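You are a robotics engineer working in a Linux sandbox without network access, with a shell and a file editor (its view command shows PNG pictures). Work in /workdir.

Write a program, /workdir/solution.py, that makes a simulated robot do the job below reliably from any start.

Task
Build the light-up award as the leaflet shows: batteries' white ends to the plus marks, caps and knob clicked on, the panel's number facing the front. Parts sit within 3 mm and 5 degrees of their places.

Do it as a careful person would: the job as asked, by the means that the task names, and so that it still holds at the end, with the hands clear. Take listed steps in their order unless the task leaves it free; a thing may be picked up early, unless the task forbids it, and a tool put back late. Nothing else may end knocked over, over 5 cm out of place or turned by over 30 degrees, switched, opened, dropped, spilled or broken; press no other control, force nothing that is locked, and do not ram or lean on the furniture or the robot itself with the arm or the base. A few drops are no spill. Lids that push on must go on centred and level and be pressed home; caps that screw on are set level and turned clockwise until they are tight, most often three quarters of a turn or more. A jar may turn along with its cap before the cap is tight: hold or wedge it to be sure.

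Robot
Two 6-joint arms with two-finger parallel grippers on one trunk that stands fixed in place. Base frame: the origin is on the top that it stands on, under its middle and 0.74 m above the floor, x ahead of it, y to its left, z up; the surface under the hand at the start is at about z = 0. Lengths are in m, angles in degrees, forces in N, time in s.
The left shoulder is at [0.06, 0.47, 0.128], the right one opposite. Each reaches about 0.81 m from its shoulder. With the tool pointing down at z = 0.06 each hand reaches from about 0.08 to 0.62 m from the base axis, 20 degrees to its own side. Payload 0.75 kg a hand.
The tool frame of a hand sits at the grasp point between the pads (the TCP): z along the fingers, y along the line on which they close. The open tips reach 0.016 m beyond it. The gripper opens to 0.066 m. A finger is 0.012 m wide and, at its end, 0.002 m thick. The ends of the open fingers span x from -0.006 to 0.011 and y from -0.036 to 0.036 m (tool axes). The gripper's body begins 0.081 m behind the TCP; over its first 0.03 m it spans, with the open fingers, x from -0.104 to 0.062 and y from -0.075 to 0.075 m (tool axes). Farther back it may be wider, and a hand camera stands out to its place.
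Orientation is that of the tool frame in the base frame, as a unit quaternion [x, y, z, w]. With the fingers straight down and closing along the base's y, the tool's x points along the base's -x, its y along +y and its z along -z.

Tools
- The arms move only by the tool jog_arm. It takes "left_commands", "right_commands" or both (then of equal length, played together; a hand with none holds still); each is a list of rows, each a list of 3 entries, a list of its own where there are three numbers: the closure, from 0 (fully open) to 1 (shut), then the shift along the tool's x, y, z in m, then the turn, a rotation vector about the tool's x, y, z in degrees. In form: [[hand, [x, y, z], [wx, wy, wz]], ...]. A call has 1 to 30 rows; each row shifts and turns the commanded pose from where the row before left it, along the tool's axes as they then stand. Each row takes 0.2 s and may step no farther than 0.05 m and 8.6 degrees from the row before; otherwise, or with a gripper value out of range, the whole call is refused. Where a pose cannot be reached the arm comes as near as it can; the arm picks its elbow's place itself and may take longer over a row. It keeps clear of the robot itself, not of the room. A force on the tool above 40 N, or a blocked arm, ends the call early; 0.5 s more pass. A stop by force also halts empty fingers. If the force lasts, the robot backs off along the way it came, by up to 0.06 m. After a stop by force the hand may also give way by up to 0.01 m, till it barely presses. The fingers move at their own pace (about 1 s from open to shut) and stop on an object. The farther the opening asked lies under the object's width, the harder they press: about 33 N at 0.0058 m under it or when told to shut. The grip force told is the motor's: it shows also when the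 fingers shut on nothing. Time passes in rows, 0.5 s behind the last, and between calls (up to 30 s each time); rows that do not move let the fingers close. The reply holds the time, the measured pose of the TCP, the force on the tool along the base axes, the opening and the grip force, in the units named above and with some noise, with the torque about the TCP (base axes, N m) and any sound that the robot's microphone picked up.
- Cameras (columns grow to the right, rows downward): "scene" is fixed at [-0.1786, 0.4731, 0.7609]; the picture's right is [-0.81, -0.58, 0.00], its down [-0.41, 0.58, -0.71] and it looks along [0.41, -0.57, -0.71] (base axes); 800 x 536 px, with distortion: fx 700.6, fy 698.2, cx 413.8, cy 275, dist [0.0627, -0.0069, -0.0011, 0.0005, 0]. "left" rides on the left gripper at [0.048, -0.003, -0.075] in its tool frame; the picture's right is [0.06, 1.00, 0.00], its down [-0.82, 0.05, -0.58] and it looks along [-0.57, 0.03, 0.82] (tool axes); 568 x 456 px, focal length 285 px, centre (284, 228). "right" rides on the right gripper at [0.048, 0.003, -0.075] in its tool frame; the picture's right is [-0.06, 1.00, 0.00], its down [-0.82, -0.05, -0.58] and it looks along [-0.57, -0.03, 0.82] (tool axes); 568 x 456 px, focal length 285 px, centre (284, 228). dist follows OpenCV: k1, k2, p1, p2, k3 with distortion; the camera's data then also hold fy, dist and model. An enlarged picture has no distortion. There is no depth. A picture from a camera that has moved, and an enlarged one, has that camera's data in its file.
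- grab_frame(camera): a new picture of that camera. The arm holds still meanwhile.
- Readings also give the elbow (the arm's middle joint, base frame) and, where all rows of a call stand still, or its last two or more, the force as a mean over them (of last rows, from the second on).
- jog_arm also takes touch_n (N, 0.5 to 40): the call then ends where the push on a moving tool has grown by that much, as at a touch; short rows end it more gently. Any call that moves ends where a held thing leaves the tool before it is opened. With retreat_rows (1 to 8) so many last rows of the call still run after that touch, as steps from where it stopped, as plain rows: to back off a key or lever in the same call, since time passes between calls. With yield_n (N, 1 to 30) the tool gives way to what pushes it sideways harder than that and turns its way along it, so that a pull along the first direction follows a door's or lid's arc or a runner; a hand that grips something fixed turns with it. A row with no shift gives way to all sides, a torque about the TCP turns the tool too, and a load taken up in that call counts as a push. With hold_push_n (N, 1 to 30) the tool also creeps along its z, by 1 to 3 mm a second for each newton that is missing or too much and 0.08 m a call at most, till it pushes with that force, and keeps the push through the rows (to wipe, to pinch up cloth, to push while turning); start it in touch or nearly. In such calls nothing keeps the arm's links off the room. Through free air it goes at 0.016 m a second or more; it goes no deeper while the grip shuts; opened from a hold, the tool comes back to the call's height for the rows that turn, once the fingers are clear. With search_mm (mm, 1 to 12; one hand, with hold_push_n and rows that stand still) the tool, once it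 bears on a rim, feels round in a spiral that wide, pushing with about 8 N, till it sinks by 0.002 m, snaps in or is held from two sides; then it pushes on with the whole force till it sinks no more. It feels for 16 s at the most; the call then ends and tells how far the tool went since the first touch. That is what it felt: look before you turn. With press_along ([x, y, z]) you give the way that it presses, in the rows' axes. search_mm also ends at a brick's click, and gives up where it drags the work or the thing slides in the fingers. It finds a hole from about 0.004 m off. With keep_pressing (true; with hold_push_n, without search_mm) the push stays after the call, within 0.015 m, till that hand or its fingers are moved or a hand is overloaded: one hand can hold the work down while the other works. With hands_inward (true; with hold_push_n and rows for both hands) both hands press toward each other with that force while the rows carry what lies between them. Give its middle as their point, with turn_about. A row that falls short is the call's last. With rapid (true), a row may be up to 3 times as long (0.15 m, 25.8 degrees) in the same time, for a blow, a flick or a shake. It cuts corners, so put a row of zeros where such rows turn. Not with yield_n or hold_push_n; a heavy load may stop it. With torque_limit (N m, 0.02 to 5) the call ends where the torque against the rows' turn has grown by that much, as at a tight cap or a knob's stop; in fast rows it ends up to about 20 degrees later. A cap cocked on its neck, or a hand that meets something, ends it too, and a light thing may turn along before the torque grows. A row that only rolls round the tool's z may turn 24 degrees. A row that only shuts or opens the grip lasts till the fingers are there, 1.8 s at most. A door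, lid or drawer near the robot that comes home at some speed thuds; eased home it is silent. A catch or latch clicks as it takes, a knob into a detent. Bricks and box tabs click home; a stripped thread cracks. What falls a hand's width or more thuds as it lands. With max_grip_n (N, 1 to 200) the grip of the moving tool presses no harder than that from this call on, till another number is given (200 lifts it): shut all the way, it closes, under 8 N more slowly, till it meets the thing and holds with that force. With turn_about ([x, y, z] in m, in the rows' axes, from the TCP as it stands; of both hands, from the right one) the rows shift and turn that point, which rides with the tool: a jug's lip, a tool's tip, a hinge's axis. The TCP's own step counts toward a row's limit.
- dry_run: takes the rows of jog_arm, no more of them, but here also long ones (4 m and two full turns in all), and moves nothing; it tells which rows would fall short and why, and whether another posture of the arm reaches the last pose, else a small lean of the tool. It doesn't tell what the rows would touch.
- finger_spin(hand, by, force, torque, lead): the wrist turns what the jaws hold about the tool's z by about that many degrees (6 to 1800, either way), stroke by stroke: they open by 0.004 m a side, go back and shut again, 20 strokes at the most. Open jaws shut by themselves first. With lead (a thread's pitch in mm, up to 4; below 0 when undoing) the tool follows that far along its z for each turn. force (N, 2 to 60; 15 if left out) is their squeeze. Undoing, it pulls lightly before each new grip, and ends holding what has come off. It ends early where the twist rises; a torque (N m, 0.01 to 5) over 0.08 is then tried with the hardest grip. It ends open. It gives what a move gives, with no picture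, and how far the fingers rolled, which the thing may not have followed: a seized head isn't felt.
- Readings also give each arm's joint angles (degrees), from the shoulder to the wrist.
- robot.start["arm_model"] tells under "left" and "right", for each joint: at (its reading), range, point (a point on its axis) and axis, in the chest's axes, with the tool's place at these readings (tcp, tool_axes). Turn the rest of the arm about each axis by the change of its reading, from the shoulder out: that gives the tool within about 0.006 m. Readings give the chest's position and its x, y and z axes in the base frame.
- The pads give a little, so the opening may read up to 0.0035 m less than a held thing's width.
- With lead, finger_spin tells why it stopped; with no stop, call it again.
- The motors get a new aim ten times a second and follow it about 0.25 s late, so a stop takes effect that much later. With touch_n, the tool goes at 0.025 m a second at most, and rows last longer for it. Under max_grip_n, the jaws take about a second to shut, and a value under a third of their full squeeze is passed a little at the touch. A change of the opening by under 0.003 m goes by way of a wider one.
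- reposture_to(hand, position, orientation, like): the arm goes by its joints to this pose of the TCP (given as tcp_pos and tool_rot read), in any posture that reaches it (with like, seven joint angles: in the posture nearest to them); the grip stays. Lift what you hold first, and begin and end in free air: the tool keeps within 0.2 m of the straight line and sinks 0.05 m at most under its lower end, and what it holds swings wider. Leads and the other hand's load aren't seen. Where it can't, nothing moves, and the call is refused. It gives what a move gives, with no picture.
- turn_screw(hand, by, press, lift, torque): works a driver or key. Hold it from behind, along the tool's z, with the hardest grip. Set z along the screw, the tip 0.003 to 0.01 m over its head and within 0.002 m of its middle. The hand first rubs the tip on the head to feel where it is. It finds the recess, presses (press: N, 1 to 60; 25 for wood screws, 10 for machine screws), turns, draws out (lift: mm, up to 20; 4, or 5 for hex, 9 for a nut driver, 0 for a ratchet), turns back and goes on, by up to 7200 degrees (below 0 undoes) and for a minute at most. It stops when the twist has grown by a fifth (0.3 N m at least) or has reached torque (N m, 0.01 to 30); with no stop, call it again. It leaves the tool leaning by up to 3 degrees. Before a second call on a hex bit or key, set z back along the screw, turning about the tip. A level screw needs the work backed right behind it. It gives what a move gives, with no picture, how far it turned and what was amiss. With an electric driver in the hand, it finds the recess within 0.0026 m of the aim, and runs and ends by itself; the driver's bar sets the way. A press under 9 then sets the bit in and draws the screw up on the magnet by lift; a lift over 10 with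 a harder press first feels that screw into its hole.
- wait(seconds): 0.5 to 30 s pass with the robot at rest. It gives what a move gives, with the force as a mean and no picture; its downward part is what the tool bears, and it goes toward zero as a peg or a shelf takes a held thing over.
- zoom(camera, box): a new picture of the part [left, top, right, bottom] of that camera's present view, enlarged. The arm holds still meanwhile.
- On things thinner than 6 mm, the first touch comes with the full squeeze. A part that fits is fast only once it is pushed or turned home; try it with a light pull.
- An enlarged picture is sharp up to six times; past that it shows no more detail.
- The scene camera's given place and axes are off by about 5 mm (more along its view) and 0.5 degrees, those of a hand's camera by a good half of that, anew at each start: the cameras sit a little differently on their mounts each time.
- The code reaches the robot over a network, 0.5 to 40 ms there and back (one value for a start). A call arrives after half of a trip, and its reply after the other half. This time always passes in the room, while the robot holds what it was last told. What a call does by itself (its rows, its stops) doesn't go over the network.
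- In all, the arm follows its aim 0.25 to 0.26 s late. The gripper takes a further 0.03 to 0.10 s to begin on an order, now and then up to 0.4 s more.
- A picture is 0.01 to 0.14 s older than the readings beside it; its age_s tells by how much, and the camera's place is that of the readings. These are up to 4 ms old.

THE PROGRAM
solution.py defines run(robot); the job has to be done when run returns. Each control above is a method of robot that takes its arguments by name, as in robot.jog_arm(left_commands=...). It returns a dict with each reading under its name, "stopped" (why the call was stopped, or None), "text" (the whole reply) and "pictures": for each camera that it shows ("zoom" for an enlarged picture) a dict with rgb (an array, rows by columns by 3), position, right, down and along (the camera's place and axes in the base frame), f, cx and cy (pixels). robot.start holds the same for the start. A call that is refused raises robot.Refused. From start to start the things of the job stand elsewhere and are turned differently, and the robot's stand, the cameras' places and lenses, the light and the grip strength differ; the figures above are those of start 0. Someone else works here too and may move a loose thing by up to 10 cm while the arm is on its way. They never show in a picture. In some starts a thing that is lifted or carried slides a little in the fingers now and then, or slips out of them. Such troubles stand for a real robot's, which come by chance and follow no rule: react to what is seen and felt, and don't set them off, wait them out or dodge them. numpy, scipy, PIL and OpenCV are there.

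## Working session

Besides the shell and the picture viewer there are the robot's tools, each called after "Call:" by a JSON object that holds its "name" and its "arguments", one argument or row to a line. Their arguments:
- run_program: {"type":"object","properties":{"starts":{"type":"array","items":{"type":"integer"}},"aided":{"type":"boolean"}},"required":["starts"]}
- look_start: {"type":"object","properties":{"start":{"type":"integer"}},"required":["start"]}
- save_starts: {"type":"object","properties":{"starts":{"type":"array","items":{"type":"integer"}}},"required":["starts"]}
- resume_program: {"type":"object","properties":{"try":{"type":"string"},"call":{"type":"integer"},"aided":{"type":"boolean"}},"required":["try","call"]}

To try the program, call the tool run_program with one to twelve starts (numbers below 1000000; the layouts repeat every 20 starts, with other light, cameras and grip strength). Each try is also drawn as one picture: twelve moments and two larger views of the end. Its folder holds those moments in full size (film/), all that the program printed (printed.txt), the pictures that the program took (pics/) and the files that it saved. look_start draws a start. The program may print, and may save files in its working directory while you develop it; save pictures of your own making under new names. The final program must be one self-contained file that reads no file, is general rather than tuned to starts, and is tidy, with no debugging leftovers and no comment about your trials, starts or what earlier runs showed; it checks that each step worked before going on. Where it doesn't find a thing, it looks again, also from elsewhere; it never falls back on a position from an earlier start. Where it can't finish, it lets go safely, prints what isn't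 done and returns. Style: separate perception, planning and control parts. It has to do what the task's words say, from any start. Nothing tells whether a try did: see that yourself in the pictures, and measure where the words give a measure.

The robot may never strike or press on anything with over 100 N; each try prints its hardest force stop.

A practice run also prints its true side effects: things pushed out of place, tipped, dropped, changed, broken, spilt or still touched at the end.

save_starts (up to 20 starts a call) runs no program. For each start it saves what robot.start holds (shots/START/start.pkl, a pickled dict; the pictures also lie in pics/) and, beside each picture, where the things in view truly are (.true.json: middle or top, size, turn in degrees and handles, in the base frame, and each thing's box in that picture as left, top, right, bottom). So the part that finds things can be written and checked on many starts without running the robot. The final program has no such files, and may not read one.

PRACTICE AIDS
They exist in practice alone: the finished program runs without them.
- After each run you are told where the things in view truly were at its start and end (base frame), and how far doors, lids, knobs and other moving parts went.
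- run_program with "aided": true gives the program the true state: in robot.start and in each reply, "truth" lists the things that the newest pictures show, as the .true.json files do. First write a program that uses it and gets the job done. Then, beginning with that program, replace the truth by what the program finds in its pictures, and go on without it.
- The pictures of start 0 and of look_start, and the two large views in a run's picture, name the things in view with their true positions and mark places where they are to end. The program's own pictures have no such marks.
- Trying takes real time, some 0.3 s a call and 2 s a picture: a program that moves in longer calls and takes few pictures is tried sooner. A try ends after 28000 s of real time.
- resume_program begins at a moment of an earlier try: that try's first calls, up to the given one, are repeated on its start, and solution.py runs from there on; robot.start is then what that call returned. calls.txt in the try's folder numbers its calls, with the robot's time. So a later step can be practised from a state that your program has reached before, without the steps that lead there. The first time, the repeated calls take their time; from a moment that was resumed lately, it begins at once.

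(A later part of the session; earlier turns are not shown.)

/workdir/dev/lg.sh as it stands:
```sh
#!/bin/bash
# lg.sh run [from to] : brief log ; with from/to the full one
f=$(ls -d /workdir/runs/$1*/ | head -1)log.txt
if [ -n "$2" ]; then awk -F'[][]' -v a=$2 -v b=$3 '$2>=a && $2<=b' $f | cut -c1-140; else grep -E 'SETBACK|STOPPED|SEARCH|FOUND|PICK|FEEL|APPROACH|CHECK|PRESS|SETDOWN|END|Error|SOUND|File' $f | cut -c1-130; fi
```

Call:
{"name": "run_program", "arguments": {
  "starts": [141,142,143,144,145,147,148,149,150,151]
}}

```text
start 141: the program ran to its end; ended at 680 s after 454 calls; force stops 0; side effects: none; picture: runs/025_start141/film.png
truly, at the start (base frame, m): led bar middle [0.284, 0.208, 0.023], turned -130.0 degrees; slotted cover middle [0.433, -0.433, 0.032], turned -142.0 degrees; engraved panel middle [0.492, 0.15, 0.082], turned -90.0 degrees; teal battery middle [0.185, 0.113, 0.007], turned -52.0 degrees; teal battery middle [0.18, -0.191, 0.007], turned 64.0 degrees; dome cap middle [0.278, -0.276, 0.022], turned 111.0 degrees; dome cap middle [0.292, -0.34, 0.022], turned -90.0 degrees; dimmer knob middle [0.292, -0.41, 0.023], turned -90.0 degrees; light base middle [0.357, -0.1, 0.038], turned -90.0 degrees; light kit board middle [0.377, -0.1, 0.019], turned -90.0 degrees; light-up award leaflet middle [0.664, -0.113, 0.133], turned -90.0 degrees
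truly, at the end (base frame, m): led bar middle [0.377, -0.102, 0.029], turned 90.0 degrees; slotted cover middle [0.359, -0.102, 0.054], turned -90.0 degrees; engraved panel middle [0.376, -0.103, 0.104], turned -90.0 degrees; teal battery middle [0.34, -0.073, 0.032], turned -90.0 degrees; dome cap middle [0.376, -0.02, 0.058], turned -13.0 degrees; dome cap middle [0.376, -0.182, 0.058], turned -24.0 degrees; dimmer knob middle [0.33, -0.182, 0.06], turned -62.0 degrees
The award is built.

start 142: the program ran to its end; ended at 690 s after 430 calls; force stops 0; side effects: none; picture: runs/025_start142/film.png
truly, at the start (base frame, m): led bar middle [0.298, 0.159, 0.023], turned -42.0 degrees; slotted cover middle [0.329, -0.319, 0.033], turned -147.0 degrees; engraved panel middle [0.392, 0.25, 0.082], turned -90.0 degrees; teal battery middle [0.405, 0.126, 0.022], turned 28.0 degrees; teal battery middle [0.145, -0.113, 0.022], turned 164.0 degrees; dome cap middle [0.192, -0.18, 0.022], turned -90.0 degrees; dome cap middle [0.191, -0.256, 0.022], turned 91.0 degrees; dimmer knob middle [0.192, -0.31, 0.023], turned -90.0 degrees; light base middle [0.257, 0.0, 0.038], turned -90.0 degrees; light kit board middle [0.277, 0.0, 0.019], turned -90.0 degrees; light-up award leaflet middle [0.558, 0.019, 0.133], turned -91.0 degrees
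truly, at the end (base frame, m): led bar middle [0.275, -0.001, 0.029], turned -90.0 degrees; slotted cover middle [0.257, 0.0, 0.054], turned -90.0 degrees; engraved panel middle [0.275, -0.001, 0.104], turned -90.0 degrees; teal battery middle [0.238, -0.028, 0.032], turned -90.0 degrees; teal battery middle [0.239, 0.027, 0.032], turned -90.0 degrees; dome cap middle [0.275, 0.08, 0.058], turned 161.0 degrees; dome cap middle [0.275, -0.082, 0.058], turned 135.0 degrees; dimmer knob middle [0.229, -0.082, 0.06], turned -78.0 degrees
The award is built.

start 143: the program ran to its end; ended at 464 s after 278 calls; force stops 0; side effects: none; picture: runs/025_start143/film.png
truly, at the start (base frame, m): led bar middle [0.365, 0.065, 0.023], turned 83.0 degrees; slotted cover middle [0.338, -0.319, 0.033], turned 30.0 degrees; engraved panel middle [0.392, 0.25, 0.082], turned -90.0 degrees; teal battery middle [0.134, -0.048, 0.022], turned -6.0 degrees; teal battery middle [0.175, 0.259, 0.022], turned 68.0 degrees; dome cap middle [0.174, -0.09, 0.022], turned 68.0 degrees; dome cap middle [0.192, -0.24, 0.022], turned -90.0 degrees; dimmer knob middle [0.192, -0.31, 0.023], turned -90.0 degrees; light base middle [0.257, 0.0, 0.038], turned -90.0 degrees; light kit board middle [0.277, 0.0, 0.019], turned -90.0 degrees; light-up award leaflet middle [0.558, 0.0, 0.133], turned -90.0 degrees
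truly, at the end (base frame, m): led bar middle [0.276, -0.001, 0.029], turned 90.0 degrees; slotted cover middle [0.259, 0.0, 0.054], turned -90.0 degrees; engraved panel middle [0.392, 0.25, 0.082], turned -90.0 degrees; teal battery middle [0.24, -0.028, 0.032], turned -90.0 degrees; teal battery middle [0.24, 0.027, 0.032], turned -90.0 degrees; dome cap middle [0.176, -0.093, 0.022], turned 66.0 degrees; dome cap middle [0.192, -0.24, 0.022], turned -90.0 degrees; dimmer knob middle [0.192, -0.31, 0.023], turned -90.0 degrees; light base middle [0.258, -0.001, 0.038], turned -90.0 degrees; light kit board middle [0.277, 0.0, 0.019], turned -90.0 degrees; light-up award leaflet middle [0.558, 0.0, 0.133], turned -90.0 degrees
While fitting the cap, the left arm finds no free way.
While fitting the cap, the left arm finds no free way.
While fitting the cap, the left arm finds no free way.
While fitting the cap, the left arm finds no free way.
While fitting the cap, the left arm finds no free way.
While fitting the cap, the left arm finds no free way.
While fitting the cap, the left arm finds no free way.
While fitting the cap, the left arm finds no free way.
Giving up: fitting the cap did not work.
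Not built in: cap, cap, knob, panel.

start 144: the program ran to its end; ended at 713 s after 475 calls; force stops 0; side effects: none; picture: runs/025_start144/film.png
truly, at the start (base frame, m): led bar middle [0.346, -0.079, 0.023], turned 82.0 degrees; slotted cover middle [0.352, -0.323, 0.033], turned 73.0 degrees; engraved panel middle [0.392, 0.25, 0.082], turned -90.0 degrees; teal battery middle [0.473, 0.279, 0.007], turned -70.0 degrees; teal battery middle [0.365, 0.091, 0.022], turned 161.0 degrees; dome cap middle [0.191, -0.141, 0.022], turned -69.0 degrees; dome cap middle [0.201, -0.228, 0.022], turned 51.0 degrees; dimmer knob middle [0.192, -0.31, 0.023], turned -90.0 degrees; light base middle [0.257, 0.0, 0.038], turned -90.0 degrees; light kit board middle [0.277, 0.0, 0.019], turned -90.0 degrees; light-up award leaflet middle [0.563, -0.048, 0.133], turned -92.0 degrees
truly, at the end (base frame, m): led bar middle [0.264, 0.007, 0.039], turned 86.0 degrees; slotted cover middle [0.352, -0.323, 0.033], turned 73.0 degrees; engraved panel middle [0.392, 0.25, 0.082], turned -90.0 degrees; teal battery middle [0.473, 0.279, 0.007], turned -70.0 degrees; teal battery middle [0.23, 0.036, 0.045], turned -91.0 degrees; dome cap middle [0.191, -0.141, 0.022], turned -69.0 degrees; dome cap middle [0.201, -0.228, 0.022], turned 51.0 degrees; dimmer knob middle [0.192, -0.31, 0.023], turned -90.0 degrees
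While fitting the battery, it lies the other way round.
While fitting the battery, it is no longer where it was seen.
While fitting the battery, it lies the other way round.
While bringing in the battery, the base is not where it should be.
While bringing in the battery, the base is not where it should be.
While bringing in the battery, the base is not where it should be.
While bringing in the battery, the base is not where it should be.
While bringing in the battery, the base is not where it should be.
While bringing in the battery, the base is not where it should be.
While fitting the battery, it does not go in.
While bringing in the battery, the base is not where it should be.
While bringing in the battery, the base is not where it should be.
While bringing in the battery, the base is not where it should be.
While bringing in the battery, the base is not where it should be.
While fitting the battery, it does not go in.
While bringing in the battery, the base is not where it should be.
While bringing in the battery, the base is not where it should be.
While bringing in the battery, the base is not where it should be.
While bringing in the battery, the base is not where it should be.
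While fitting the battery, it does not go in.
While fitting the battery, no hand can get at it.
While fitting the battery, no hand can get at it.
While fitting the battery, no hand can get at it.
Giving up: fitting the battery did not work.
Not built in: battery, cover, cap, cap, knob, panel.

start 145: the program ran to its end; ended at 715 s after 429 calls; force stops 0; side effects: none; picture: runs/025_start145/film.png
truly, at the start (base frame, m): led bar middle [0.188, 0.309, 0.023], turned 6.0 degrees; slotted cover middle [0.368, -0.271, 0.034], turned 57.0 degrees; engraved panel middle [0.392, 0.25, 0.082], turned -90.0 degrees; teal battery middle [0.212, -0.131, 0.022], turned 162.0 degrees; teal battery middle [0.182, 0.112, 0.022], turned 98.0 degrees; dome cap middle [0.192, -0.18, 0.022], turned -90.0 degrees; dome cap middle [0.204, -0.226, 0.022], turned -99.0 degrees; dimmer knob middle [0.208, -0.263, 0.023], turned 81.0 degrees; light base middle [0.257, 0.0, 0.038], turned -90.0 degrees; light kit board middle [0.277, 0.0, 0.019], turned -90.0 degrees; light-up award leaflet middle [0.572, 0.0, 0.133], turned -90.0 degrees
truly, at the end (base frame, m): led bar middle [0.275, -0.001, 0.029], turned 90.0 degrees; slotted cover middle [0.257, -0.001, 0.054], turned -90.0 degrees; engraved panel middle [0.275, -0.002, 0.104], turned -90.0 degrees; teal battery middle [0.239, 0.027, 0.032], turned -90.0 degrees; teal battery middle [0.239, -0.028, 0.032], turned -90.0 degrees; dome cap middle [0.275, 0.08, 0.058], turned 166.0 degrees; dome cap middle [0.275, -0.082, 0.058], turned -33.0 degrees; dimmer knob middle [0.229, -0.082, 0.06], turned 47.0 degrees
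The award is built.

start 147: the program ran to its end; ended at 668 s after 401 calls; force stops 0; side effects: none; picture: runs/025_start147/film.png
truly, at the start (base frame, m): led bar middle [0.343, 0.172, 0.023], turned -96.0 degrees; slotted cover middle [0.31, -0.226, 0.034], turned 89.0 degrees; engraved panel middle [0.392, 0.25, 0.082], turned -90.0 degrees; teal battery middle [0.227, 0.291, 0.022], turned 49.0 degrees; teal battery middle [0.426, 0.131, 0.022], turned -132.0 degrees; dome cap middle [0.193, -0.207, 0.022], turned 105.0 degrees; dome cap middle [0.192, -0.24, 0.022], turned -90.0 degrees; dimmer knob middle [0.192, -0.31, 0.023], turned -90.0 degrees; light base middle [0.257, 0.0, 0.038], turned -90.0 degrees; light kit board middle [0.277, 0.0, 0.019], turned -90.0 degrees; light-up award leaflet middle [0.577, 0.018, 0.133], turned -92.0 degrees
truly, at the end (base frame, m): led bar middle [0.275, 0.001, 0.029], turned 90.0 degrees; slotted cover middle [0.257, 0.002, 0.054], turned -90.0 degrees; engraved panel middle [0.275, 0.001, 0.104], turned -90.0 degrees; teal battery middle [0.238, 0.029, 0.032], turned -90.0 degrees; teal battery middle [0.238, -0.026, 0.032], turned -90.0 degrees; dome cap middle [0.274, 0.082, 0.058], turned -54.0 degrees; dome cap middle [0.274, -0.08, 0.058], turned -44.0 degrees; dimmer knob middle [0.228, -0.08, 0.06], turned -94.0 degrees
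The award is built.

start 148: the program ran to its end; ended at 972 s after 648 calls; force stops 0; side effects: none; picture: runs/025_start148/film.png
truly, at the start (base frame, m): led bar middle [0.184, 0.238, 0.007], turned 67.0 degrees; slotted cover middle [0.428, -0.315, 0.033], turned -127.0 degrees; engraved panel middle [0.492, 0.25, 0.082], turned -90.0 degrees; teal battery middle [0.535, 0.143, 0.022], turned 11.0 degrees; teal battery middle [0.231, 0.136, 0.022], turned -164.0 degrees; dome cap middle [0.279, -0.098, 0.022], turned -100.0 degrees; dome cap middle [0.292, -0.24, 0.022], turned -90.0 degrees; dimmer knob middle [0.292, -0.31, 0.023], turned -90.0 degrees; light base middle [0.357, 0.0, 0.038], turned -90.0 degrees; light kit board middle [0.377, 0.0, 0.019], turned -90.0 degrees; light-up award leaflet middle [0.675, 0.038, 0.133], turned -91.0 degrees
truly, at the end (base frame, m): led bar middle [0.375, -0.001, 0.029], turned -90.0 degrees; slotted cover middle [0.357, -0.001, 0.054], turned -90.0 degrees; engraved panel middle [0.375, -0.002, 0.104], turned -90.0 degrees; teal battery middle [0.535, 0.143, 0.022], turned 11.0 degrees; dome cap middle [0.374, 0.081, 0.058], turned -166.0 degrees; dome cap middle [0.375, -0.081, 0.058], turned 151.0 degrees; dimmer knob middle [0.329, -0.081, 0.06], turned 157.0 degrees
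While fitting the battery, it lies the other way round.
While fitting the battery, it is no longer where it was seen.
While fitting the battery, it lies the other way round.
The award is built.

start 149: the program ran to its end; ended at 823 s after 545 calls; force stops 0; side effects: none; picture: runs/025_start149/film.png
truly, at the start (base frame, m): led bar middle [0.427, 0.41, 0.023], turned 48.0 degrees; slotted cover middle [0.451, -0.119, 0.034], turned 94.0 degrees; engraved panel middle [0.492, 0.35, 0.082], turned -90.0 degrees; teal battery middle [0.22, 0.246, 0.022], turned -14.0 degrees; teal battery middle [0.155, 0.274, 0.007], turned -73.0 degrees; dome cap middle [0.285, -0.034, 0.022], turned -119.0 degrees; dome cap middle [0.304, -0.085, 0.022], turned 82.0 degrees; dimmer knob middle [0.304, -0.22, 0.023], turned 149.0 degrees
truly, at the end (base frame, m): led bar middle [0.376, 0.1, 0.029], turned -90.0 degrees; slotted cover middle [0.358, 0.102, 0.054], turned -90.0 degrees; engraved panel middle [0.377, 0.103, 0.104], turned -90.0 degrees; dome cap middle [0.375, 0.182, 0.058], turned 105.0 degrees; dome cap middle [0.375, 0.02, 0.058], turned -171.0 degrees; dimmer knob middle [0.329, 0.02, 0.06], turned 41.0 degrees; light base middle [0.357, 0.101, 0.038], turned -90.0 degrees
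While fitting the panel, it is not down in its seat.
The award is built.

start 150: the program ran to its end; ended at 707 s after 457 calls; force stops 0; side effects: none; picture: runs/025_start150/film.png
truly, at the start (base frame, m): led bar middle [0.422, 0.203, 0.023], turned 113.0 degrees; slotted cover middle [0.465, -0.316, 0.034], turned -91.0 degrees; engraved panel middle [0.492, 0.15, 0.082], turned -90.0 degrees; teal battery middle [0.476, 0.029, 0.022], turned 24.0 degrees; teal battery middle [0.254, -0.141, 0.022], turned -68.0 degrees; dome cap middle [0.279, -0.278, 0.022], turned -172.0 degrees; dome cap middle [0.292, -0.34, 0.022], turned -90.0 degrees; dimmer knob middle [0.292, -0.41, 0.023], turned -90.0 degrees; light base middle [0.357, -0.1, 0.038], turned -90.0 degrees; light kit board middle [0.377, -0.1, 0.019], turned -90.0 degrees; light-up award leaflet middle [0.66, -0.091, 0.133], turned -89.0 degrees
truly, at the end (base frame, m): led bar middle [0.374, -0.1, 0.029], turned 90.0 degrees; slotted cover middle [0.357, -0.099, 0.054], turned -90.0 degrees; engraved panel middle [0.376, -0.099, 0.104], turned -90.0 degrees; teal battery middle [0.339, -0.072, 0.032], turned -90.0 degrees; dome cap middle [0.375, -0.018, 0.058], turned 57.0 degrees; dome cap middle [0.375, -0.18, 0.058], turned -21.0 degrees; dimmer knob middle [0.329, -0.18, 0.06], turned -65.0 degrees
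While fitting the LED bar, it is no longer where it was seen.
While fitting the cap, the right arm stopped: stopped in row 15 (right hand): the held thing left the tool; the commanded pose is now the measured one.
The award is built.

start 151: the program ran to its end; ended at 715 s after 452 calls; force stops 0; side effects: none; picture: runs/025_start151/film.png
truly, at the start (base frame, m): led bar middle [0.234, 0.174, 0.023], turned -46.0 degrees; slotted cover middle [0.379, -0.443, 0.031], turned 84.0 degrees; engraved panel middle [0.492, 0.15, 0.082], turned -90.0 degrees; teal battery middle [0.517, -0.048, 0.022], turned -40.0 degrees; teal battery middle [0.489, 0.02, 0.022], turned 5.0 degrees; dome cap middle [0.273, -0.202, 0.022], turned -74.0 degrees; dome cap middle [0.284, -0.249, 0.022], turned -62.0 degrees; dimmer knob middle [0.284, -0.365, 0.023], turned 70.0 degrees; light base middle [0.357, -0.1, 0.038], turned -90.0 degrees; light kit board middle [0.377, -0.1, 0.019], turned -90.0 degrees; light-up award leaflet middle [0.667, -0.054, 0.133], turned -87.0 degrees
truly, at the end (base frame, m): led bar middle [0.376, -0.1, 0.029], turned 90.0 degrees; slotted cover middle [0.358, -0.099, 0.054], turned -90.0 degrees; engraved panel middle [0.376, -0.099, 0.104], turned -90.0 degrees; teal battery middle [0.34, -0.127, 0.032], turned -90.0 degrees; teal battery middle [0.34, -0.072, 0.032], turned -90.0 degrees; dome cap middle [0.376, -0.018, 0.058], turned 148.0 degrees; dome cap middle [0.376, -0.18, 0.058], turned -29.0 degrees; dimmer knob middle [0.33, -0.18, 0.06], turned 95.0 degrees
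While fitting the panel, it is not down in its seat.
The award is built.
```

```bash
cd /workdir/dev; for n in 144 148; do echo == $n; grep -E '^\[[0-9]+\] at ' ../runs/025_start$n/log.txt; ./lg.sh 025_start$n | head -42; done
```

```text
== 144
[83] at leaflet [460. -44.   0.]
[83] at LED bar [342. -79.  15.]
[83] at battery [360.  91.  22.]
[83] at battery [361.  90.  22.]
[83] at cover [ 348. -321.   21.]
[83] at cap [ 187. -143.   15.]
[83] at cap [ 196. -228.   15.]
[83] at knob [ 188. -310.   15.]
[83] at panel [387. 250.  15.]
[84] PICK LED bar right final tilt 0 cost 0.3 [342.14 -78.61  15.  ]
[118] FEEL True 5 [ 0.5  -0.33  3.49 -0.25  0.46 -0.08]
[123] APPROACH True left -0.1
[126] CHECK LED bar [ 0.4   0.82 -0.12  0.04 -0.25  0.18]
[128] PICK battery left final tilt 0 cost 0.3 [361.37  90.21  22.25]
[132] SETBACK it lies the other way round
[132] PICK battery left final tilt 0 cost 0.3 [359.93  90.7   22.25]
[160] FEEL True 5 [-0.33  0.69  4.56 -0.33 -0.32 -0.24]
[163] SOUND snap
[164] APPROACH True left 0.9
[167] CHECK battery [ 0.21  0.05  0.58  1.01 -0.41  0.31]
[167] PICK battery left final tilt 0 cost 0.3 [360.87  90.77  22.82]
[170] SETBACK it is no longer where it was seen
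[170] SEARCH battery
[180] FOUND battery [233.44  29.94  34.25]
[182] PICK battery right final tilt 0 cost 0.7 [233.44  29.94  34.25]
[186] SETBACK it lies the other way round
[186] PICK battery right final tilt 1 cost 1.0 [232.49  28.12  34.88]
[198] SOUND pop
[201] SETBACK the base is not where it should be
[205] SETBACK the base is not where it should be
[209] SETBACK the base is not where it should be
[213] SETBACK the base is not where it should be
[217] SETBACK the base is not where it should be
[221] SETBACK the base is not where it should be
[223] SETBACK it does not go in
[224] SETDOWN
[230] PICK battery right final tilt 19 cost 0.2 [235.06  32.93  60.41]
[249] SETBACK the base is not where it should be
[256] SETBACK the base is not where it should be
[260] SETBACK the base is not where it should be
[270] SETBACK the base is not where it should be
[296] FEEL False 17 [-0.31 -0.21 -1.32  0.9   0.1   0.01]
[296] APPROACH False left 11.8
[321] FEEL False 12 [-0.3  -0.11 -1.95 -0.72  0.44 -0.02]
[321] APPROACH False left 12.5
[322] SETBACK it does not go in
[323] SETDOWN
[334] PICK battery left final tilt 6 cost 0.2 [229.8   40.02  59.11]
[369] SOUND snap
[377] FEEL False 17 [ 1.73  0.96 -4.55 -1.84 -1.55 -0.08]
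[377] APPROACH False left 15.1
== 148
[86] at leaflet [579.  42.   0.]
[86] at LED bar [191. 236.   7.]
[86] at battery [232. 138.  22.]
[86] at battery [233. 140.  22.]
[86] at cover [ 433. -310.   21.]
[86] at cap [283. -97.  15.]
[86] at cap [ 296. -238.   15.]
[86] at knob [ 296. -307.   15.]
[86] at panel [493. 254.  15.]
[86] PICK LED bar left STOP tilt 0 cost 0.3 [191.25 236.43   7.  ]
[98] SETDOWN
[111] SEARCH LED bar
[122] FOUND LED bar [297.8  282.85  15.  ]
[122] PICK LED bar left final tilt 0 cost 0.4 [297.8  282.85  15.  ]
[144] FEEL True 0 [-0.31  0.96  5.04  0.3  -0.29  0.03]
[150] APPROACH True left 0.1
[153] CHECK LED bar [ 0.75 -0.75  0.08  0.21 -0.23 -0.11]
[153] PICK battery left final tilt 0 cost 0.4 [233.09 139.91  22.25]
[157] SETBACK it lies the other way round
[157] PICK battery left final tilt 0 cost 0.3 [233.88 139.46  22.08]
[190] FEEL True 10 [-0.44 -0.61  4.68 -0.13 -0.14 -0.03]
[193] SOUND snap
[194] APPROACH True left 0.5
[197] CHECK battery [ 0.39  0.06  0.36 -0.26 -0.36 -0.22]
[197] PICK battery left final tilt 0 cost 0.5 [231.88 138.06  22.25]
[200] SETBACK it is no longer where it was seen
[200] SEARCH battery
[211] FOUND battery [341.05  33.26  34.25]
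[211] PICK battery left final tilt 0 cost 1.1 [341.05  33.26  34.25]
[215] SETBACK it lies the other way round
[215] PICK battery left final tilt 0 cost 0.7 [342.74  31.37  33.76]
[225] SOUND pop
[243] FEEL True 6 [ 0.36  0.03  2.85  0.27  0.36 -0.01]
[247] SOUND snap
[248] APPROACH True left -0.1
[251] CHECK battery [ 0.14 -0.2   0.04 -1.17  0.17 -0.05]
[257] PICK cover right final tilt 14 cost 0.4 [ 432.83 -309.95   21.38]
[286] FEEL True 4 [-0.38 -0.06  4.21 -0.09  0.45  0.  ]
[296] APPROACH True left -1.1
[299] CHECK cover [ 0.83  1.04 -0.49  0.09  0.3  -0.11]
[301] PICK cap left final tilt 20 cost 1.2 [282.75 -96.62  15.  ]
[355] FEEL False 33 [-0.45  0.33  0.17 -0.72 -1.25  0.24]
[355] APPROACH False left 7.8
[378] FEEL False 11 [-0.1  -0.2   0.45 -0.13 -0.32  2.28]
[378] APPROACH False left 7.5
[423] FEEL False 34 [ 0.04  0.21  0.77 -2.17 -1.1  -2.48]
[423] APPROACH False left 7.2
[478] FEEL False 41 [-0.16  0.58  0.54  0.45 -0.39  3.99]
[478] APPROACH False left 7.5
[513] FEEL True 20 [ 0.04  0.48  4.19 -0.04  0.06  1.71]
[517] SOUND snap
```

```bash
cd /workdir/dev; cat s22_find.py
```

```text
# ======================================================================================================================
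# Perception: finding things by their paints, and confirming them by their edges
# ======================================================================================================================

CELL = 2 * MM
TABLE_AREA = (np.array([0.02, -0.72]), np.array([0.78, 0.72]))


def ramp(values, low, high):
    return np.clip((values - low) / (high - low), 0, 1)


def log_colours(tones):
    """Redness, yellowness and lightness, on scales on which the exposure and the colour cast only add a constant."""
    logs = np.log(tones - 15)
    return np.stack([logs[..., 0] - logs[..., 1], logs[..., 1] - logs[..., 2], logs.mean(axis=-1)], axis=-1)


def colour_cast(views):
    """The redness and yellowness that a camera gives to grey things."""
    colours = np.vstack([log_colours(view.tones[::6, ::6][view.valid[::6, ::6]]) for view in views])
    colours = colours[(colours[:, 2] > math.log(80)) & (colours[:, 2] < math.log(200)), :2]
    cast = np.percentile(colours, 15, axis=0)
    for width in (0.1, 0.06, 0.04):
        cast = np.median(colours[np.linalg.norm(colours - cast, axis=1) < width], axis=0)
    return cast


def paint_share(paint, colours):
    """How much each colour, taken against the board's grey, looks like a paint."""
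    red, yellow, light = np.moveaxis(colours, -1, 0)
    grey = 1 - ramp(np.hypot(red, yellow), 0.07, 0.15)
    return {'teal': lambda: ramp(-red, 0.06, 0.2),
            'brass': lambda: ramp(yellow, 0.38, 0.52),
            'pine': lambda: ramp(yellow, 0.2, 0.26) * (1 - ramp(yellow, 0.45, 0.55)),
            'walnut': lambda: ramp(red - yellow, 0.0, 0.07) * ramp(red, 0.1, 0.18),
            'white': lambda: grey * ramp(light, 0.12, 0.36),
            'paper': lambda: (1 - ramp(np.hypot(red, yellow), 0.1, 0.18)) * ramp(light, 0.1, 0.3),
            'dark': lambda: grey * ramp(-light, 0.12, 0.5)}[paint]()


def stencil(outline, yaw, half):
    """Weights whose sum over a chart is high where an outline is filled and its surroundings are not."""
    inside = np.zeros((2 * half + 1,) * 2, np.uint8)
    corners = outline @ rot_z(yaw)[:2, :2].T * MM / CELL + half
    cv2.fillConvexPoly(inside, (corners[:, ::-1] * 16).round().astype(np.int32), 1, shift=4)
    apart = cv2.distanceTransform(1 - inside, cv2.DIST_L2, 3)
    around = (apart > 2) & (apart < 6)
    return (inside / inside.sum() - 1.2 * around / around.sum()).astype(np.float32)


def upright_trust(place, shift, tilt):
    """Like looseness, but with the doubts given along the room's axes."""
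    axes = np.kron(np.eye(2), place[:3, :3])
    return axes.T @ looseness(shift, tilt) @ axes


def board_lightness(view, cast):
    """How light the board would look in a view."""
    pixels = np.argwhere(view.valid[::8, ::8])[:, ::-1] * 8
    flat = view.on_level(pixels, BOARD_TOP)[:, :2]
    on_table = ((flat > TABLE_AREA[0]) & (flat < TABLE_AREA[1])).all(axis=1)
    colours = log_colours(view.tones[pixels[:, 1], pixels[:, 0]])[on_table if on_table.any() else slice(None)]
    return np.percentile(colours[:, 2] - 0.15 * ramp(colours[:, 1] - cast[1], 0.05, 0.15), 45)


class Chart:
    """Some views of the table, laid together as a map of colours in which things are sought."""

    HEIGHT = 11 * MM
    LEAST_PAINT, LEAST_SUPPORT = 0.12, 0.55

    def __init__(self, bench, views, area=TABLE_AREA, least_merit=0.0):
        self.views, self.screens, self.least_merit = views, bench.screens(), least_merit
        low, high = np.maximum(area[0], TABLE_AREA[0]), np.minimum(area[1], TABLE_AREA[1])
        flat = np.moveaxis(np.mgrid[low[0]:high[0]:CELL, low[1]:high[1]:CELL], 0, -1)
        self.ground = np.dstack([flat, bench.ground(flat)])
        self.layers, self.weights = [], np.full(flat.shape[:2], 1e-3)
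        points = self.ground + Z_AXIS * self.HEIGHT
        for view in views:
            view = view.coarser(points.mean(axis=(0, 1)), CELL / 2).without(self.screens)
            pixels, cast = view.project(points), bench.casts[view.source]
            shown = view.shows(pixels)
            if shown.any():
                colours = log_colours(view.sample(pixels)[shown]) - np.r_[cast, board_lightness(view, cast)]
                weight = unit(points[shown] - view.eye)[:, 2] ** 4
                self.layers.append((shown, weight, colours.astype(np.float32)))
                self.weights[shown] += weight

    def paint(self, name):
        total = np.zeros_like(self.weights)
        for shown, weight, colours in self.layers:
            total[shown] += weight * paint_share(name, colours)
        return (total / self.weights).astype(np.float32)

    def spots(self, kind):
        """The places where the paints look most like the kind: (score, frame on the ground), best first."""
        paints = [self.paint(name) for name, _ in kind.patches]
        extent = max(np.linalg.norm(outline, axis=1).max() for _, outline in kind.patches) * MM
        best, yaws = np.full(self.weights.shape, -1, np.float32), np.zeros(self.weights.shape)
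        for yaw in kind.yaws:
            scores = [np.maximum(cv2.filter2D(paint, -1, stencil(outline, yaw, int(extent / CELL) + 7),
                                              borderType=cv2.BORDER_CONSTANT), 0)
                      for paint, (_, outline) in zip(paints, kind.patches)]
            score = scores[0] * (0.5 + 0.5 * scores[-1] if len(scores) > 1 else 1)
            yaws[score > best] = yaw
            best = np.maximum(best, score)
        while best.max() > self.LEAST_PAINT:
            index = np.unravel_index(best.argmax(), best.shape)
            yield float(best[index]), pose(self.ground[index], rot_z(yaws[index]))
            apart = np.linalg.norm(self.ground[..., :2] - self.ground[index][:2], axis=2)
            best[apart < max(0.6 * extent, 0.014)] = -1

    def best_views(self, kind, place, count):
        """The views that show most of a placed thing, and show it largest."""
        points = apply(place, kind.shape.edges[::5, :3])

        def merit(view):
            shown = view.shows(view.project(points)) & ~view.hidden(points, self.screens)
            ray = place[:3, 3] - view.eye
            return shown.mean() ** 3 * view.focal * -unit(ray)[2] / np.linalg.norm(ray)

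        merits = np.array([merit(view) for view in self.views])
        return [self.views[index] for index in np.argsort(-merits)[:count] if merits[index] > 0]

    def confirm(self, kind, spot):
        """The best fit of the kind's edges near a spot."""
        yaws = (0, -4 * DEG, 4 * DEG) if len(kind.yaws) > 1 else (0,)
        guesses = [spot @ pose(rotation=rot_z(yaw)) @ rest for rest in kind.rests for yaw in yaws]
        trust = upright_trust(guesses[0], [0.02, 0.02, 0.004], np.array([2, 2, 10]) * DEG)
        fits = [match_shape(view, kind.shape, guesses, 0.008 + 0.1 * kind.radius, trust, self.screens)
                for view in self.best_views(kind, guesses[0], 2)]
        return max(fits, key=lambda fit: fit.support * fit.count, default=None)

    def find(self, kind, taken=()):
        """The fit of the likeliest thing of a kind that is at none of the taken places, or None."""
        best, best_merit = None, self.least_merit
        free = ((score, spot) for score, spot in self.spots(kind)
                if all(np.linalg.norm(spot[:2, 3] - place[:2, 3]) > 0.013 for place in taken))
        for score, spot in itertools.islice(free, 5):
            if score <= best_merit:
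                break
            fit = self.confirm(kind, spot)
            if fit and fit.support > self.LEAST_SUPPORT and score * fit.support ** 2 > best_merit:
                best, best_merit = fit, score * fit.support ** 2
        return best


def measure(view, shape, guess, reach, trust, blockers=(), turns=((0, 0, 0),)):
    """Finds a shape within a reach of a guessed pose, trying it turned about its middle (degrees, the room's axes)."""
    middle = apply(guess, shape.corners().mean(axis=0))
    guesses = [pose(middle, turn(np.array(degrees) * DEG)) @ pose(-middle) @ guess for degrees in turns]
    return match_shape(view, shape, guesses, reach, trust, blockers)


def led_glow(view, place):
    """How strongly the row of yellow LEDs shows on a bar at a pose; not a number where that face is out of sight."""
    along = np.arange(-4 * LED_PITCH, 4 * LED_PITCH)
    points = apply(place, np.array([[(x, y, LED_LEVEL) for y in along] for x in (-1.5, 0, 1.5)]) * MM)
    pixels = view.project(points)
    shown = view.shows(pixels)
    if shown.mean() < 0.6 or unit(view.eye - points.mean(axis=(0, 1))) @ place[:3, 2] < 0.35:
        return math.nan
    yellow = log_colours(view.sample(pixels))[..., 1]
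    return abs((shown * (yellow - yellow[shown].mean()) * np.exp(2j * math.pi * along / LED_PITCH)).sum()) / shown.sum()


def wrong_way_round(view, place):
    """Whether a battery shows its teal end where its white one should be."""
    spots = np.array([[(x, end * y, 5) for x in (-3, 0, 3) for y in range(12, 22)] for end in (-1, 1)]) * MM
    white_end, teal_end = log_colours(view.sample(view.project(apply(place, spots))))[..., 0].mean(axis=1)
    return white_end < teal_end - 0.05


def upright(kind, place):
    """The pose of a thing, with a battery's arbitrary roll taken out."""
    if kind is not BATTERY:
        return place
    return place @ pose(rotation=rot_y(math.atan2(place[2, 0], place[2, 2])))
```

```bash
cd /workdir/dev; for n in 149 151; do echo == $n; ./lg.sh 025_start$n | sed -n '/PICK panel/,$p'; done; echo == 143; ./lg.sh 025_start143 | tail -32 | head -16; echo == 150;  ./lg.sh 025_start150 | grep -B3 -A5 SETBACK; cat t61.py
```

```text
== 149
[406] PICK panel left final tilt 0 cost 0.1 [492.73 357.78  15.  ]
[448] FEEL True 18 [ 0.62  0.19  4.27  0.37 -0.12  0.08]
[459] APPROACH True left 0.4
[462] CHECK panel [-1.45 -4.24  3.55  0.29  0.21 -0.17]
[465] CHECK panel [-1.1  -4.44  3.65  0.11  0.66 -0.2 ]
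[465] SETBACK it is not down in its seat
[467] PICK panel left final tilt 1 cost 0.1 [374.27 100.37  40.66]
[525] FEEL True 30 [ 0.47 -0.19  4.04  0.51  0.09  0.1 ]
[535] APPROACH True left 0.5
[538] CHECK panel [-1.01 -2.2   1.27 -0.76  0.74 -0.8 ]
[541] CHECK panel [ 0.65  0.79  0.72 -0.03  0.1  -0.19]
[545] END calls 545
[545] END cpu 39
== 151
[345] PICK panel left final tilt 35 cost 3.3 [489.34 146.66  15.  ]
[372] FEEL True 3 [-0.29  0.18  3.68  0.19  0.05  0.15]
[384] APPROACH True left 0.4
[387] CHECK panel [-1.13 -5.6   3.54  0.33  0.56 -0.08]
[390] CHECK panel [-1.13 -5.62  3.58  0.25  0.56 -0.11]
[390] SETBACK it is not down in its seat
[392] PICK panel right final tilt 1 cost 0.1 [ 368.85 -108.81   40.58]
[423] FEEL True 8 [-0.02  0.94  2.59 -0.12  0.12  0.23]
[434] APPROACH True left -0.0
[437] CHECK panel [-1.84  4.35  1.91  1.15  0.76  0.9 ]
[441] CHECK panel [-1.67  4.4   1.92  1.21  0.99  0.86]
[445] CHECK panel [ 0.33  0.95  1.09 -0.03  0.31  0.31]
[448] CHECK panel [0.53 0.43 0.74 0.12 0.35 0.18]
[452] END calls 452
[452] END cpu 38
== 143
[152] SOUND snap
[153] APPROACH True left -0.1
[156] CHECK battery [ 0.58  0.31  0.48  0.67 -0.3  -0.21]
[156] PICK battery left final tilt 0 cost 0.3 [138.81 -51.82  22.25]
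[187] FEEL True 5 [ 0.26 -0.61  3.99  0.09  0.23  0.07]
[191] SOUND snap
[192] APPROACH True left 0.1
[195] CHECK battery [ 0.35  0.28  0.22  0.17 -0.64 -0.25]
[201] PICK cover right final tilt 4 cost 0.2 [ 340.29 -319.66   22.51]
[232] FEEL True 5 [-0.12 -0.26  4.1  -0.36  0.11  0.11]
[243] APPROACH True left -0.6
[246] CHECK cover [ 0.74  1.04 -0.5  -0.23  0.09 -0.05]
[248] PICK cap left final tilt 10 cost 0.5 [179.27 -92.58  15.  ]
[260] SETBACK the left arm finds no free way
[261] SETDOWN
[271] PICK cap left final tilt 10 cost 0.5 [181.85 -94.18  16.25]
== 150
[81] PICK LED bar left final tilt 20 cost 2.1 [426.3  199.01  15.  ]
[84] SETBACK it is no longer where it was seen
[84] SEARCH LED bar
[94] FOUND LED bar [345.64 257.79  15.  ]
[94] PICK LED bar left final tilt 20 cost 2.1 [345.64 257.79  15.  ]
[136] FEEL True 11 [-0.05 -0.19  2.85  0.01 -0.06 -0.06]
[141] APPROACH True left 1.4
--
[304] CHECK cap [ 0.08 -0.12 -0.74  0.15 -0.51  0.01]
[304] PICK cap right final tilt 0 cost 0.2 [ 290.21 -343.23   15.  ]
[316] STOPPED stopped in row 15 (right hand): the held thing left the tool; the commanded pose is now the measured one
[316] SETBACK the right arm stopped: stopped in row 15 (right hand): the held thing left the tool; the commanded pose is now the m
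[318] SEARCH cap
[328] FOUND cap [ 331.9  -289.26   15.  ]
[328] PICK cap right final tilt 0 cost 0.1 [ 331.9  -289.26   15.  ]
[359] FEEL True 14 [-0.05  0.04  2.79  0.22  0.26 12.04]
[362] SOUND snap
exec(open('/workdir/dev/ld.py').read())
import sys
RESTS=(AS_IT_IS, BAR_ON_ITS_SIDE, HALF_TURN @ BAR_ON_ITS_SIDE, BAR_UPSIDE_DOWN)
for n in list(LOGS)[int(sys.argv[1])::2]:
    L,arms,V=load(n);b=Bench();b.base.place=L['base'];G=truth_guesses(L)
    for a in arms: b.casts[a.side]=colour_cast([v for v in V if v.arm is a][:8])
    f=Chart(b,V).find(LEAFLET);b.leaflet.place=b.grounded(LEAFLET,f.place);C=Chart(b,V)
    print(n,end=' ')
    for kind in(LEAFLET,BASE_KIND,STAND,ROD,BATTERY,COVER,CAP,KNOB):
        tr=[apply(g[0],k.middle) for _,k,g in G if k is (BAR if kind is ROD else kind)];good=[];bad=[0]
        if not tr: continue
        for s,p in itertools.islice(C.spots(kind),5):
            f=C.confirm(kind,p)
            if f:
                d=min(np.linalg.norm(apply(f.place,kind.middle)[:2]-t[:2]) for t in tr)
                if d<.015: good.append((s*f.support**2,s,f.support))
                elif d>kind.radius*1.5 and f.support>.55: bad.append(s*f.support**2)
        good=sorted(good)[::-1][:len(tr)]
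        print(kind.name[-4:],'%.2f(%.2f,%.2f)'%good[-1] if len(good)==len(tr) else 'MISS','>%.2f |'%max(bad),end=' ')
    f=C.find(ROD);p=b.grounded(BAR,f.place);print('\n     ',end='')
    for v in C.best_views(ROD,p,5):
        g=measure(v,ROD.shape,p,12*MM,looseness([.01,.01,.003],1*DEG))
        print('%.2f'%g.support,' '.join('%3.0f'%(1000*led_glow(v,g.place@r)) for r in RESTS[:3]).replace('nan','  -'),end=' | ')
    print()
```

```bash
cd /workdir/dev; cat s30_plan.py s32_grasp.py
```

```text
# ======================================================================================================================
# Planning: clearance, routes and places to look from
# ======================================================================================================================

HORIZON = 0.04       # clearances beyond this all count the same
TRAVEL_CLEARANCE = 0.02
STRAY_TOP = BOARD_TOP + 0.012       # as high as things may lie that have been moved unseen
HAND_SKIN = HAND.skin(14 * MM)
FINGER_SKINS = {side: np.vstack([finger.solids[0].skin(4 * MM), finger.skin(10 * MM)])
                for side, finger in FINGERS.items()}


class Obstacles:
    """Placed shapes that are in the way, and those that are to be given a wide berth."""

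    def __init__(self, placed, shunned=(), above=-math.inf):
        solids = [(solid, place, berth) for group, berth in ((placed, 0.0), (shunned, 0.025))
                  for shape, place in group for solid in shape.solids
                  if apply(place, solid.corners)[:, 2].max() > above]
        self.planes = [solid.planes @ inverse(place) - [0, 0, 0, berth] for solid, place, berth in solids]
        self.low = np.array([apply(place, solid.corners).min(axis=0) - berth for solid, place, berth in solids])
        self.high = np.array([apply(place, solid.corners).max(axis=0) + berth for solid, place, berth in solids])

    def gap(self, points, radius=0.0, least=HORIZON):
        """How near balls around the points come to anything, if that is nearer than the least so far."""
        apart = np.maximum(self.low - points.max(axis=0), points.min(axis=0) - self.high).max(axis=1) - radius
        for index in np.argsort(apart):
            if apart[index] >= least:
                break
            planes = self.planes[index]
            gap = (points @ planes[:, :3].T + planes[:, 3]).max(axis=1).min() - radius
            least = min(least, max(gap, apart[index]))
        return least


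class Mover:
    """An arm among obstacles, with its jaws at some opening and perhaps a load (points in the tool's frame)."""

    def __init__(self, arm, obstacles, opening, load=None):
        self.arm, self.obstacles, self.load = arm, obstacles, load
        self.fingers = [skin + [0, side * opening / 2, 0] for side, skin in FINGER_SKINS.items()]

    def clearance(self, joints, enough=HORIZON):
        points, _, tool = self.arm.chain(joints)
        least = self.obstacles.gap(np.linspace(points[2], points[3], 6), 0.055, enough)
        least = self.obstacles.gap(apply(tool, HAND_SKIN), 0.005, least)
        for skin in self.fingers + ([] if self.load is None else [self.load]):
            least = self.obstacles.gap(apply(tool, skin), 0.0, least)
        return least

    def headroom(self, joints, enough=HORIZON):
        """The clearance, also from whatever may lie about on the table."""
        riding = np.vstack(self.fingers + ([] if self.load is None else [self.load]))
        return self.clearance(joints, min(enough, apply(self.arm.tool(joints), riding)[:, 2].min() - STRAY_TOP))

    def exits(self, joints):
        """Ways up from a posture into free air: straight up, back along the fingers, or by the shoulder."""
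        tool, needed = self.arm.tool(joints), min(self.clearance(joints), 0.008) - 0.002
        lever = np.linalg.norm(tool[:2, 3] - self.arm.shoulder[:2])
        styles = (lambda rise: self.arm.reach(raised(tool, rise), -3 * DEG),
                  lambda rise: self.arm.reach(tool @ pose([0, 0, -rise]), -3 * DEG),
                  lambda rise: joints - np.eye(6)[1] * rise / max(lever, 0.3))
        found = [[joints]] if self.headroom(joints) >= TRAVEL_CLEARANCE else []
        for style in styles:
            path = [joints]
            for count in range(1, 17):
                after = style(count * 0.015)
                if after is None or np.abs(after - path[-1]).max() > 25 * DEG:
                    break
                if self.clearance(after, needed) < needed:
                    break
                path = path + [after]
                if count in (1, 2, 3, 5, 7, 10, 13, 16) and self.headroom(after) >= TRAVEL_CLEARANCE:
                    found.append(path)
        return found

    def crossing(self, first, last, needed):
        """The joints turned evenly from one posture to another, or None if that comes too near to something."""
        reach = np.array([0.6, 0.6, 0.5, 0.25, 0.25, 0.15])
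        count = math.ceil(max(np.linalg.norm((last - first) * reach) / 0.025, 1))
        path = list(np.linspace(first, last, count + 1)[1:])
        middle_first = sorted(range(count - 1), key=lambda index: abs(index - count / 2))
        return path if all(self.headroom(path[index], needed) >= needed for index in middle_first) else None

    def route(self, start, goal):
        """Legs of a path that keeps clear of everything, each a list of postures; None if there is none."""
        needed = min(self.headroom(start), self.headroom(goal), TRAVEL_CLEARANCE)
        near = np.abs(goal - start).max() < 12 * DEG
        direct = self.crossing(start, goal, 0.8 * needed if near and needed > 0 else TRAVEL_CLEARANCE)
        if direct:
            return [direct]
        pairs = sorted(itertools.product(self.exits(start), self.exits(goal)),
                       key=lambda pair: len(pair[0]) + len(pair[1]))
        for out, back in pairs:
            across = self.crossing(out[-1], back[-1], TRAVEL_CLEARANCE)
            if across:
                return [leg for leg in (out[1:], across, back[-2::-1]) if leg]
        return None


def straight_path(arm, start, goal, step=0.01):
    """Postures that take the tool straight to a goal, or None if one is out of reach."""
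    first = arm.tool(start)
    between = step_between(first, goal)
    count = math.ceil(max(np.linalg.norm(between[:3]) / step, np.linalg.norm(between[3:]) / (4 * DEG), 1))
    path = [arm.reach(blend(first, goal, share), -4 * DEG) for share in np.arange(1, count + 1) / count]
    return None if any(joints is None for joints in path) else path


CLEAR_RAY = unit([-0.2, 0, 1])      # in the tool's axes: the middle of what a hand's camera sees above the fingertips


def looking_at(arm, target, ray, yaw, distance):
    """The tool pose from which the hand's camera sees a target along a ray, with the picture turned by a yaw."""
    upright = rot_z(yaw) @ DOWN
    rotation = turn_onto(upright @ CLEAR_RAY, ray) @ upright
    return pose(target - unit(ray) * distance - rotation @ arm.mount[:3, 3], rotation)


def survey_poses(arm):
    """High poses from which a hand's camera sees its half of the table."""
    side = np.sign(arm.shoulder[1])
    rows = ((0.13, 0.15), (0.27, 0.2), (0.41, 0.26), (0.56, 0.29))
    poses = []
    for (y, eye_y), order in (((0.4, 0.38), 1), ((0.11, 0.17), -1)):
        for x, eye_x in rows[::order]:
            ray = np.array([x - eye_x, 0, -0.37])
            tool = looking_at(arm, np.array([x, side * eye_y, 0]), ray, 0.0, np.linalg.norm(ray))
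            poses.append(tool)
    return poses


def varied_poses(arm, target, chance):
    """A long, varied series of poses that show a target from well above it."""
    for _ in range(3000):
        ray = np.r_[chance.uniform(-0.8, 0.8, 2), -1]
        tool = looking_at(arm, target, ray, chance.uniform(-100, 100) * DEG, chance.uniform(0.22, 0.32))
        if tool[2, 3] > 0.185 and arm.reach(tool, 3 * DEG) is not None:
            yield tool


def vantage_poses(mover, target, azimuths, dips, distances):
    """Free poses from which a hand's camera sees a target; the earlier angles and distances are preferred."""
    options = itertools.product(enumerate(azimuths), enumerate(dips), enumerate(distances))
    for option in sorted(options, key=lambda option: sum(rank for rank, _ in option)):
        azimuth, dip, distance = (value for _, value in option)
        for yaw in range(0, 360, 30):
            tool = looking_at(mover.arm, target, rot_z(azimuth) @ rot_y(dip) @ X_AXIS, yaw * DEG, distance)
            joints = mover.arm.reach(tool, 3 * DEG)
            if joints is not None and mover.headroom(joints) > TRAVEL_CLEARANCE:
                yield tool


# ======================================================================================================================
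# Planning: which hand takes a part, and how
# ======================================================================================================================

HOVER = 0.04                    # the height above a grasp from which the hand looks at a part
SIGHTING_HEIGHT = 0.025         # the height above a seat's rim from which a held part is measured against it
DETOUR_COST = 2.0
TOPPLING_ROLL = 56 * DEG        # past the bar's tipping point, with the gripper's body just clear of the board

# Start and goal are poses of the part; a handling that is not final ends at a stop on the board.
Handling = collections.namedtuple('Handling', 'arm grip start goal cost final', defaults=[False])


def strain(mover, tool):
    """How awkward it is to come down to a tool pose; infinite where it cannot be done."""
    postures = [mover.arm.reach(raised(tool, height), 2 * DEG) for height in (0, 4 * MM, HOVER / 2, HOVER + 0.01)]
    if any(joints is None for joints in postures) or mover.clearance(postures[0], 1 * MM) < 1 * MM:
        return math.inf
    gap = HORIZON
    for joints in postures[1:]:
        gap = mover.clearance(joints, gap)
    return (3.5 * MM / max(gap, 1e-6)) ** 4 + (6 * DEG / min(mover.arm.leeway(joints) for joints in postures)) ** 2


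def easiest(mover, places, grip):
    """The least strain with which a grip can be had at one of some places, and that place."""
    return min(((strain(mover, place @ grip.tool), place) for place in places), key=lambda option: option[0],
               default=(math.inf, None))


def plan_handling(arms, obstacles, grips, starts, goals, bound=20.0):
    """The easiest way to bring a part from one of some poses to one of some others in one go, or None."""
    best = None
    for grip, arm in itertools.product(grips, arms):
        if grip.cost >= bound:
            break
        taking, start = easiest(Mover(arm, obstacles, grip.taking), starts, grip)
        if grip.cost + taking < bound:
            leaving, goal = easiest(Mover(arm, obstacles, grip.leaving), goals, grip)
            if grip.cost + taking + leaving < bound:
                bound = grip.cost + taking + leaving
                best = Handling(arm, grip, start, goal, bound)
    return best


def free_spots(bench, thing, count):
    """Frames on the board, at various yaws, where a thing could lie with room around it; near to the base first."""
    around = Obstacles(bench.solids(but=[thing]), above=BOARD_TOP + 1 * MM)
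    grid = sorted(itertools.product((-105, -55, 0, 55, 105), range(-300, 301, 50)), key=lambda spot: math.hypot(*spot))
    centres = [bench.base.place @ at(*spot) for spot in grid]
    roomy = [centre for centre in centres if around.gap(raised(centre, 3 * MM)[None, :3, 3]) > 0.03]
    spots = [centre @ yaw for centre in roomy for yaw in ANY_YAW[::3]]
    skins = [apply(spot @ thing.kind.rests[0], thing.kind.skin) for spot in spots]
    return [spot for spot, skin in zip(spots, skins)
            if around.gap(skin) > 0.015 and bench.ground(skin[:, :2]).all()][:count]


def plan_toppling(arms, bench, bar):
    """A handling that takes a fallen bar by its upper edge and sets it down rolled past its tipping point."""
    rest, width, height = (BAR_ON_ITS_SIDE, 16, 14) if bar.place[2, 2] > -0.5 else (BAR_UPSIDE_DOWN, 14, 16)
    grips = [grip._replace(tool=inverse(rest) @ grip.tool) for along in (10, 30, -25, 48)
             for grip in pinches(width, height - 6, along, gap=10, cost=(along / 40) ** 2)]
    tipped = pose(rotation=rot_y(-TOPPLING_ROLL)) @ rest
    tipped = raised(tipped, 4 * MM - apply(tipped, BAR.skin)[:, 2].min())
    return plan_handling(arms, Obstacles(bench.solids(but=[bar])), sorted(grips, key=lambda grip: grip.cost),
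                         [bar.place], [spot @ tipped for spot in free_spots(bench, bar, 160)])


def plan_way(arms, bench, thing, seat):
    """The first handling on a part's easiest way to a seat, or None."""
    kind, obstacles = thing.kind, Obstacles(bench.solids(but=[thing]))
    if kind is BAR and thing.place[2, 2] < 0.7:
        return plan_toppling(arms, bench, thing)

    def between(start, goal, bound):
        return plan_handling(arms, obstacles, kind.grips, [start @ twin for twin in kind.twins],
                             [goal @ twin for twin in kind.twins], bound)

    direct = between(thing.place, seat, 20.0)
    best, bound = (direct._replace(final=True), direct.cost) if direct else (None, 20.0)
    for spot in free_spots(bench, thing, 80) if kind is not PANEL else ():
        stop = spot @ kind.rests[0]
        onward = between(stop, seat, min(bound - DETOUR_COST - 1, 3.0))
        first = onward and between(thing.place, stop, bound - DETOUR_COST - onward.cost)
        if first:
            best = first._replace(cost=first.cost + onward.cost + DETOUR_COST)
            bound = best.cost - 0.2
    return best
```

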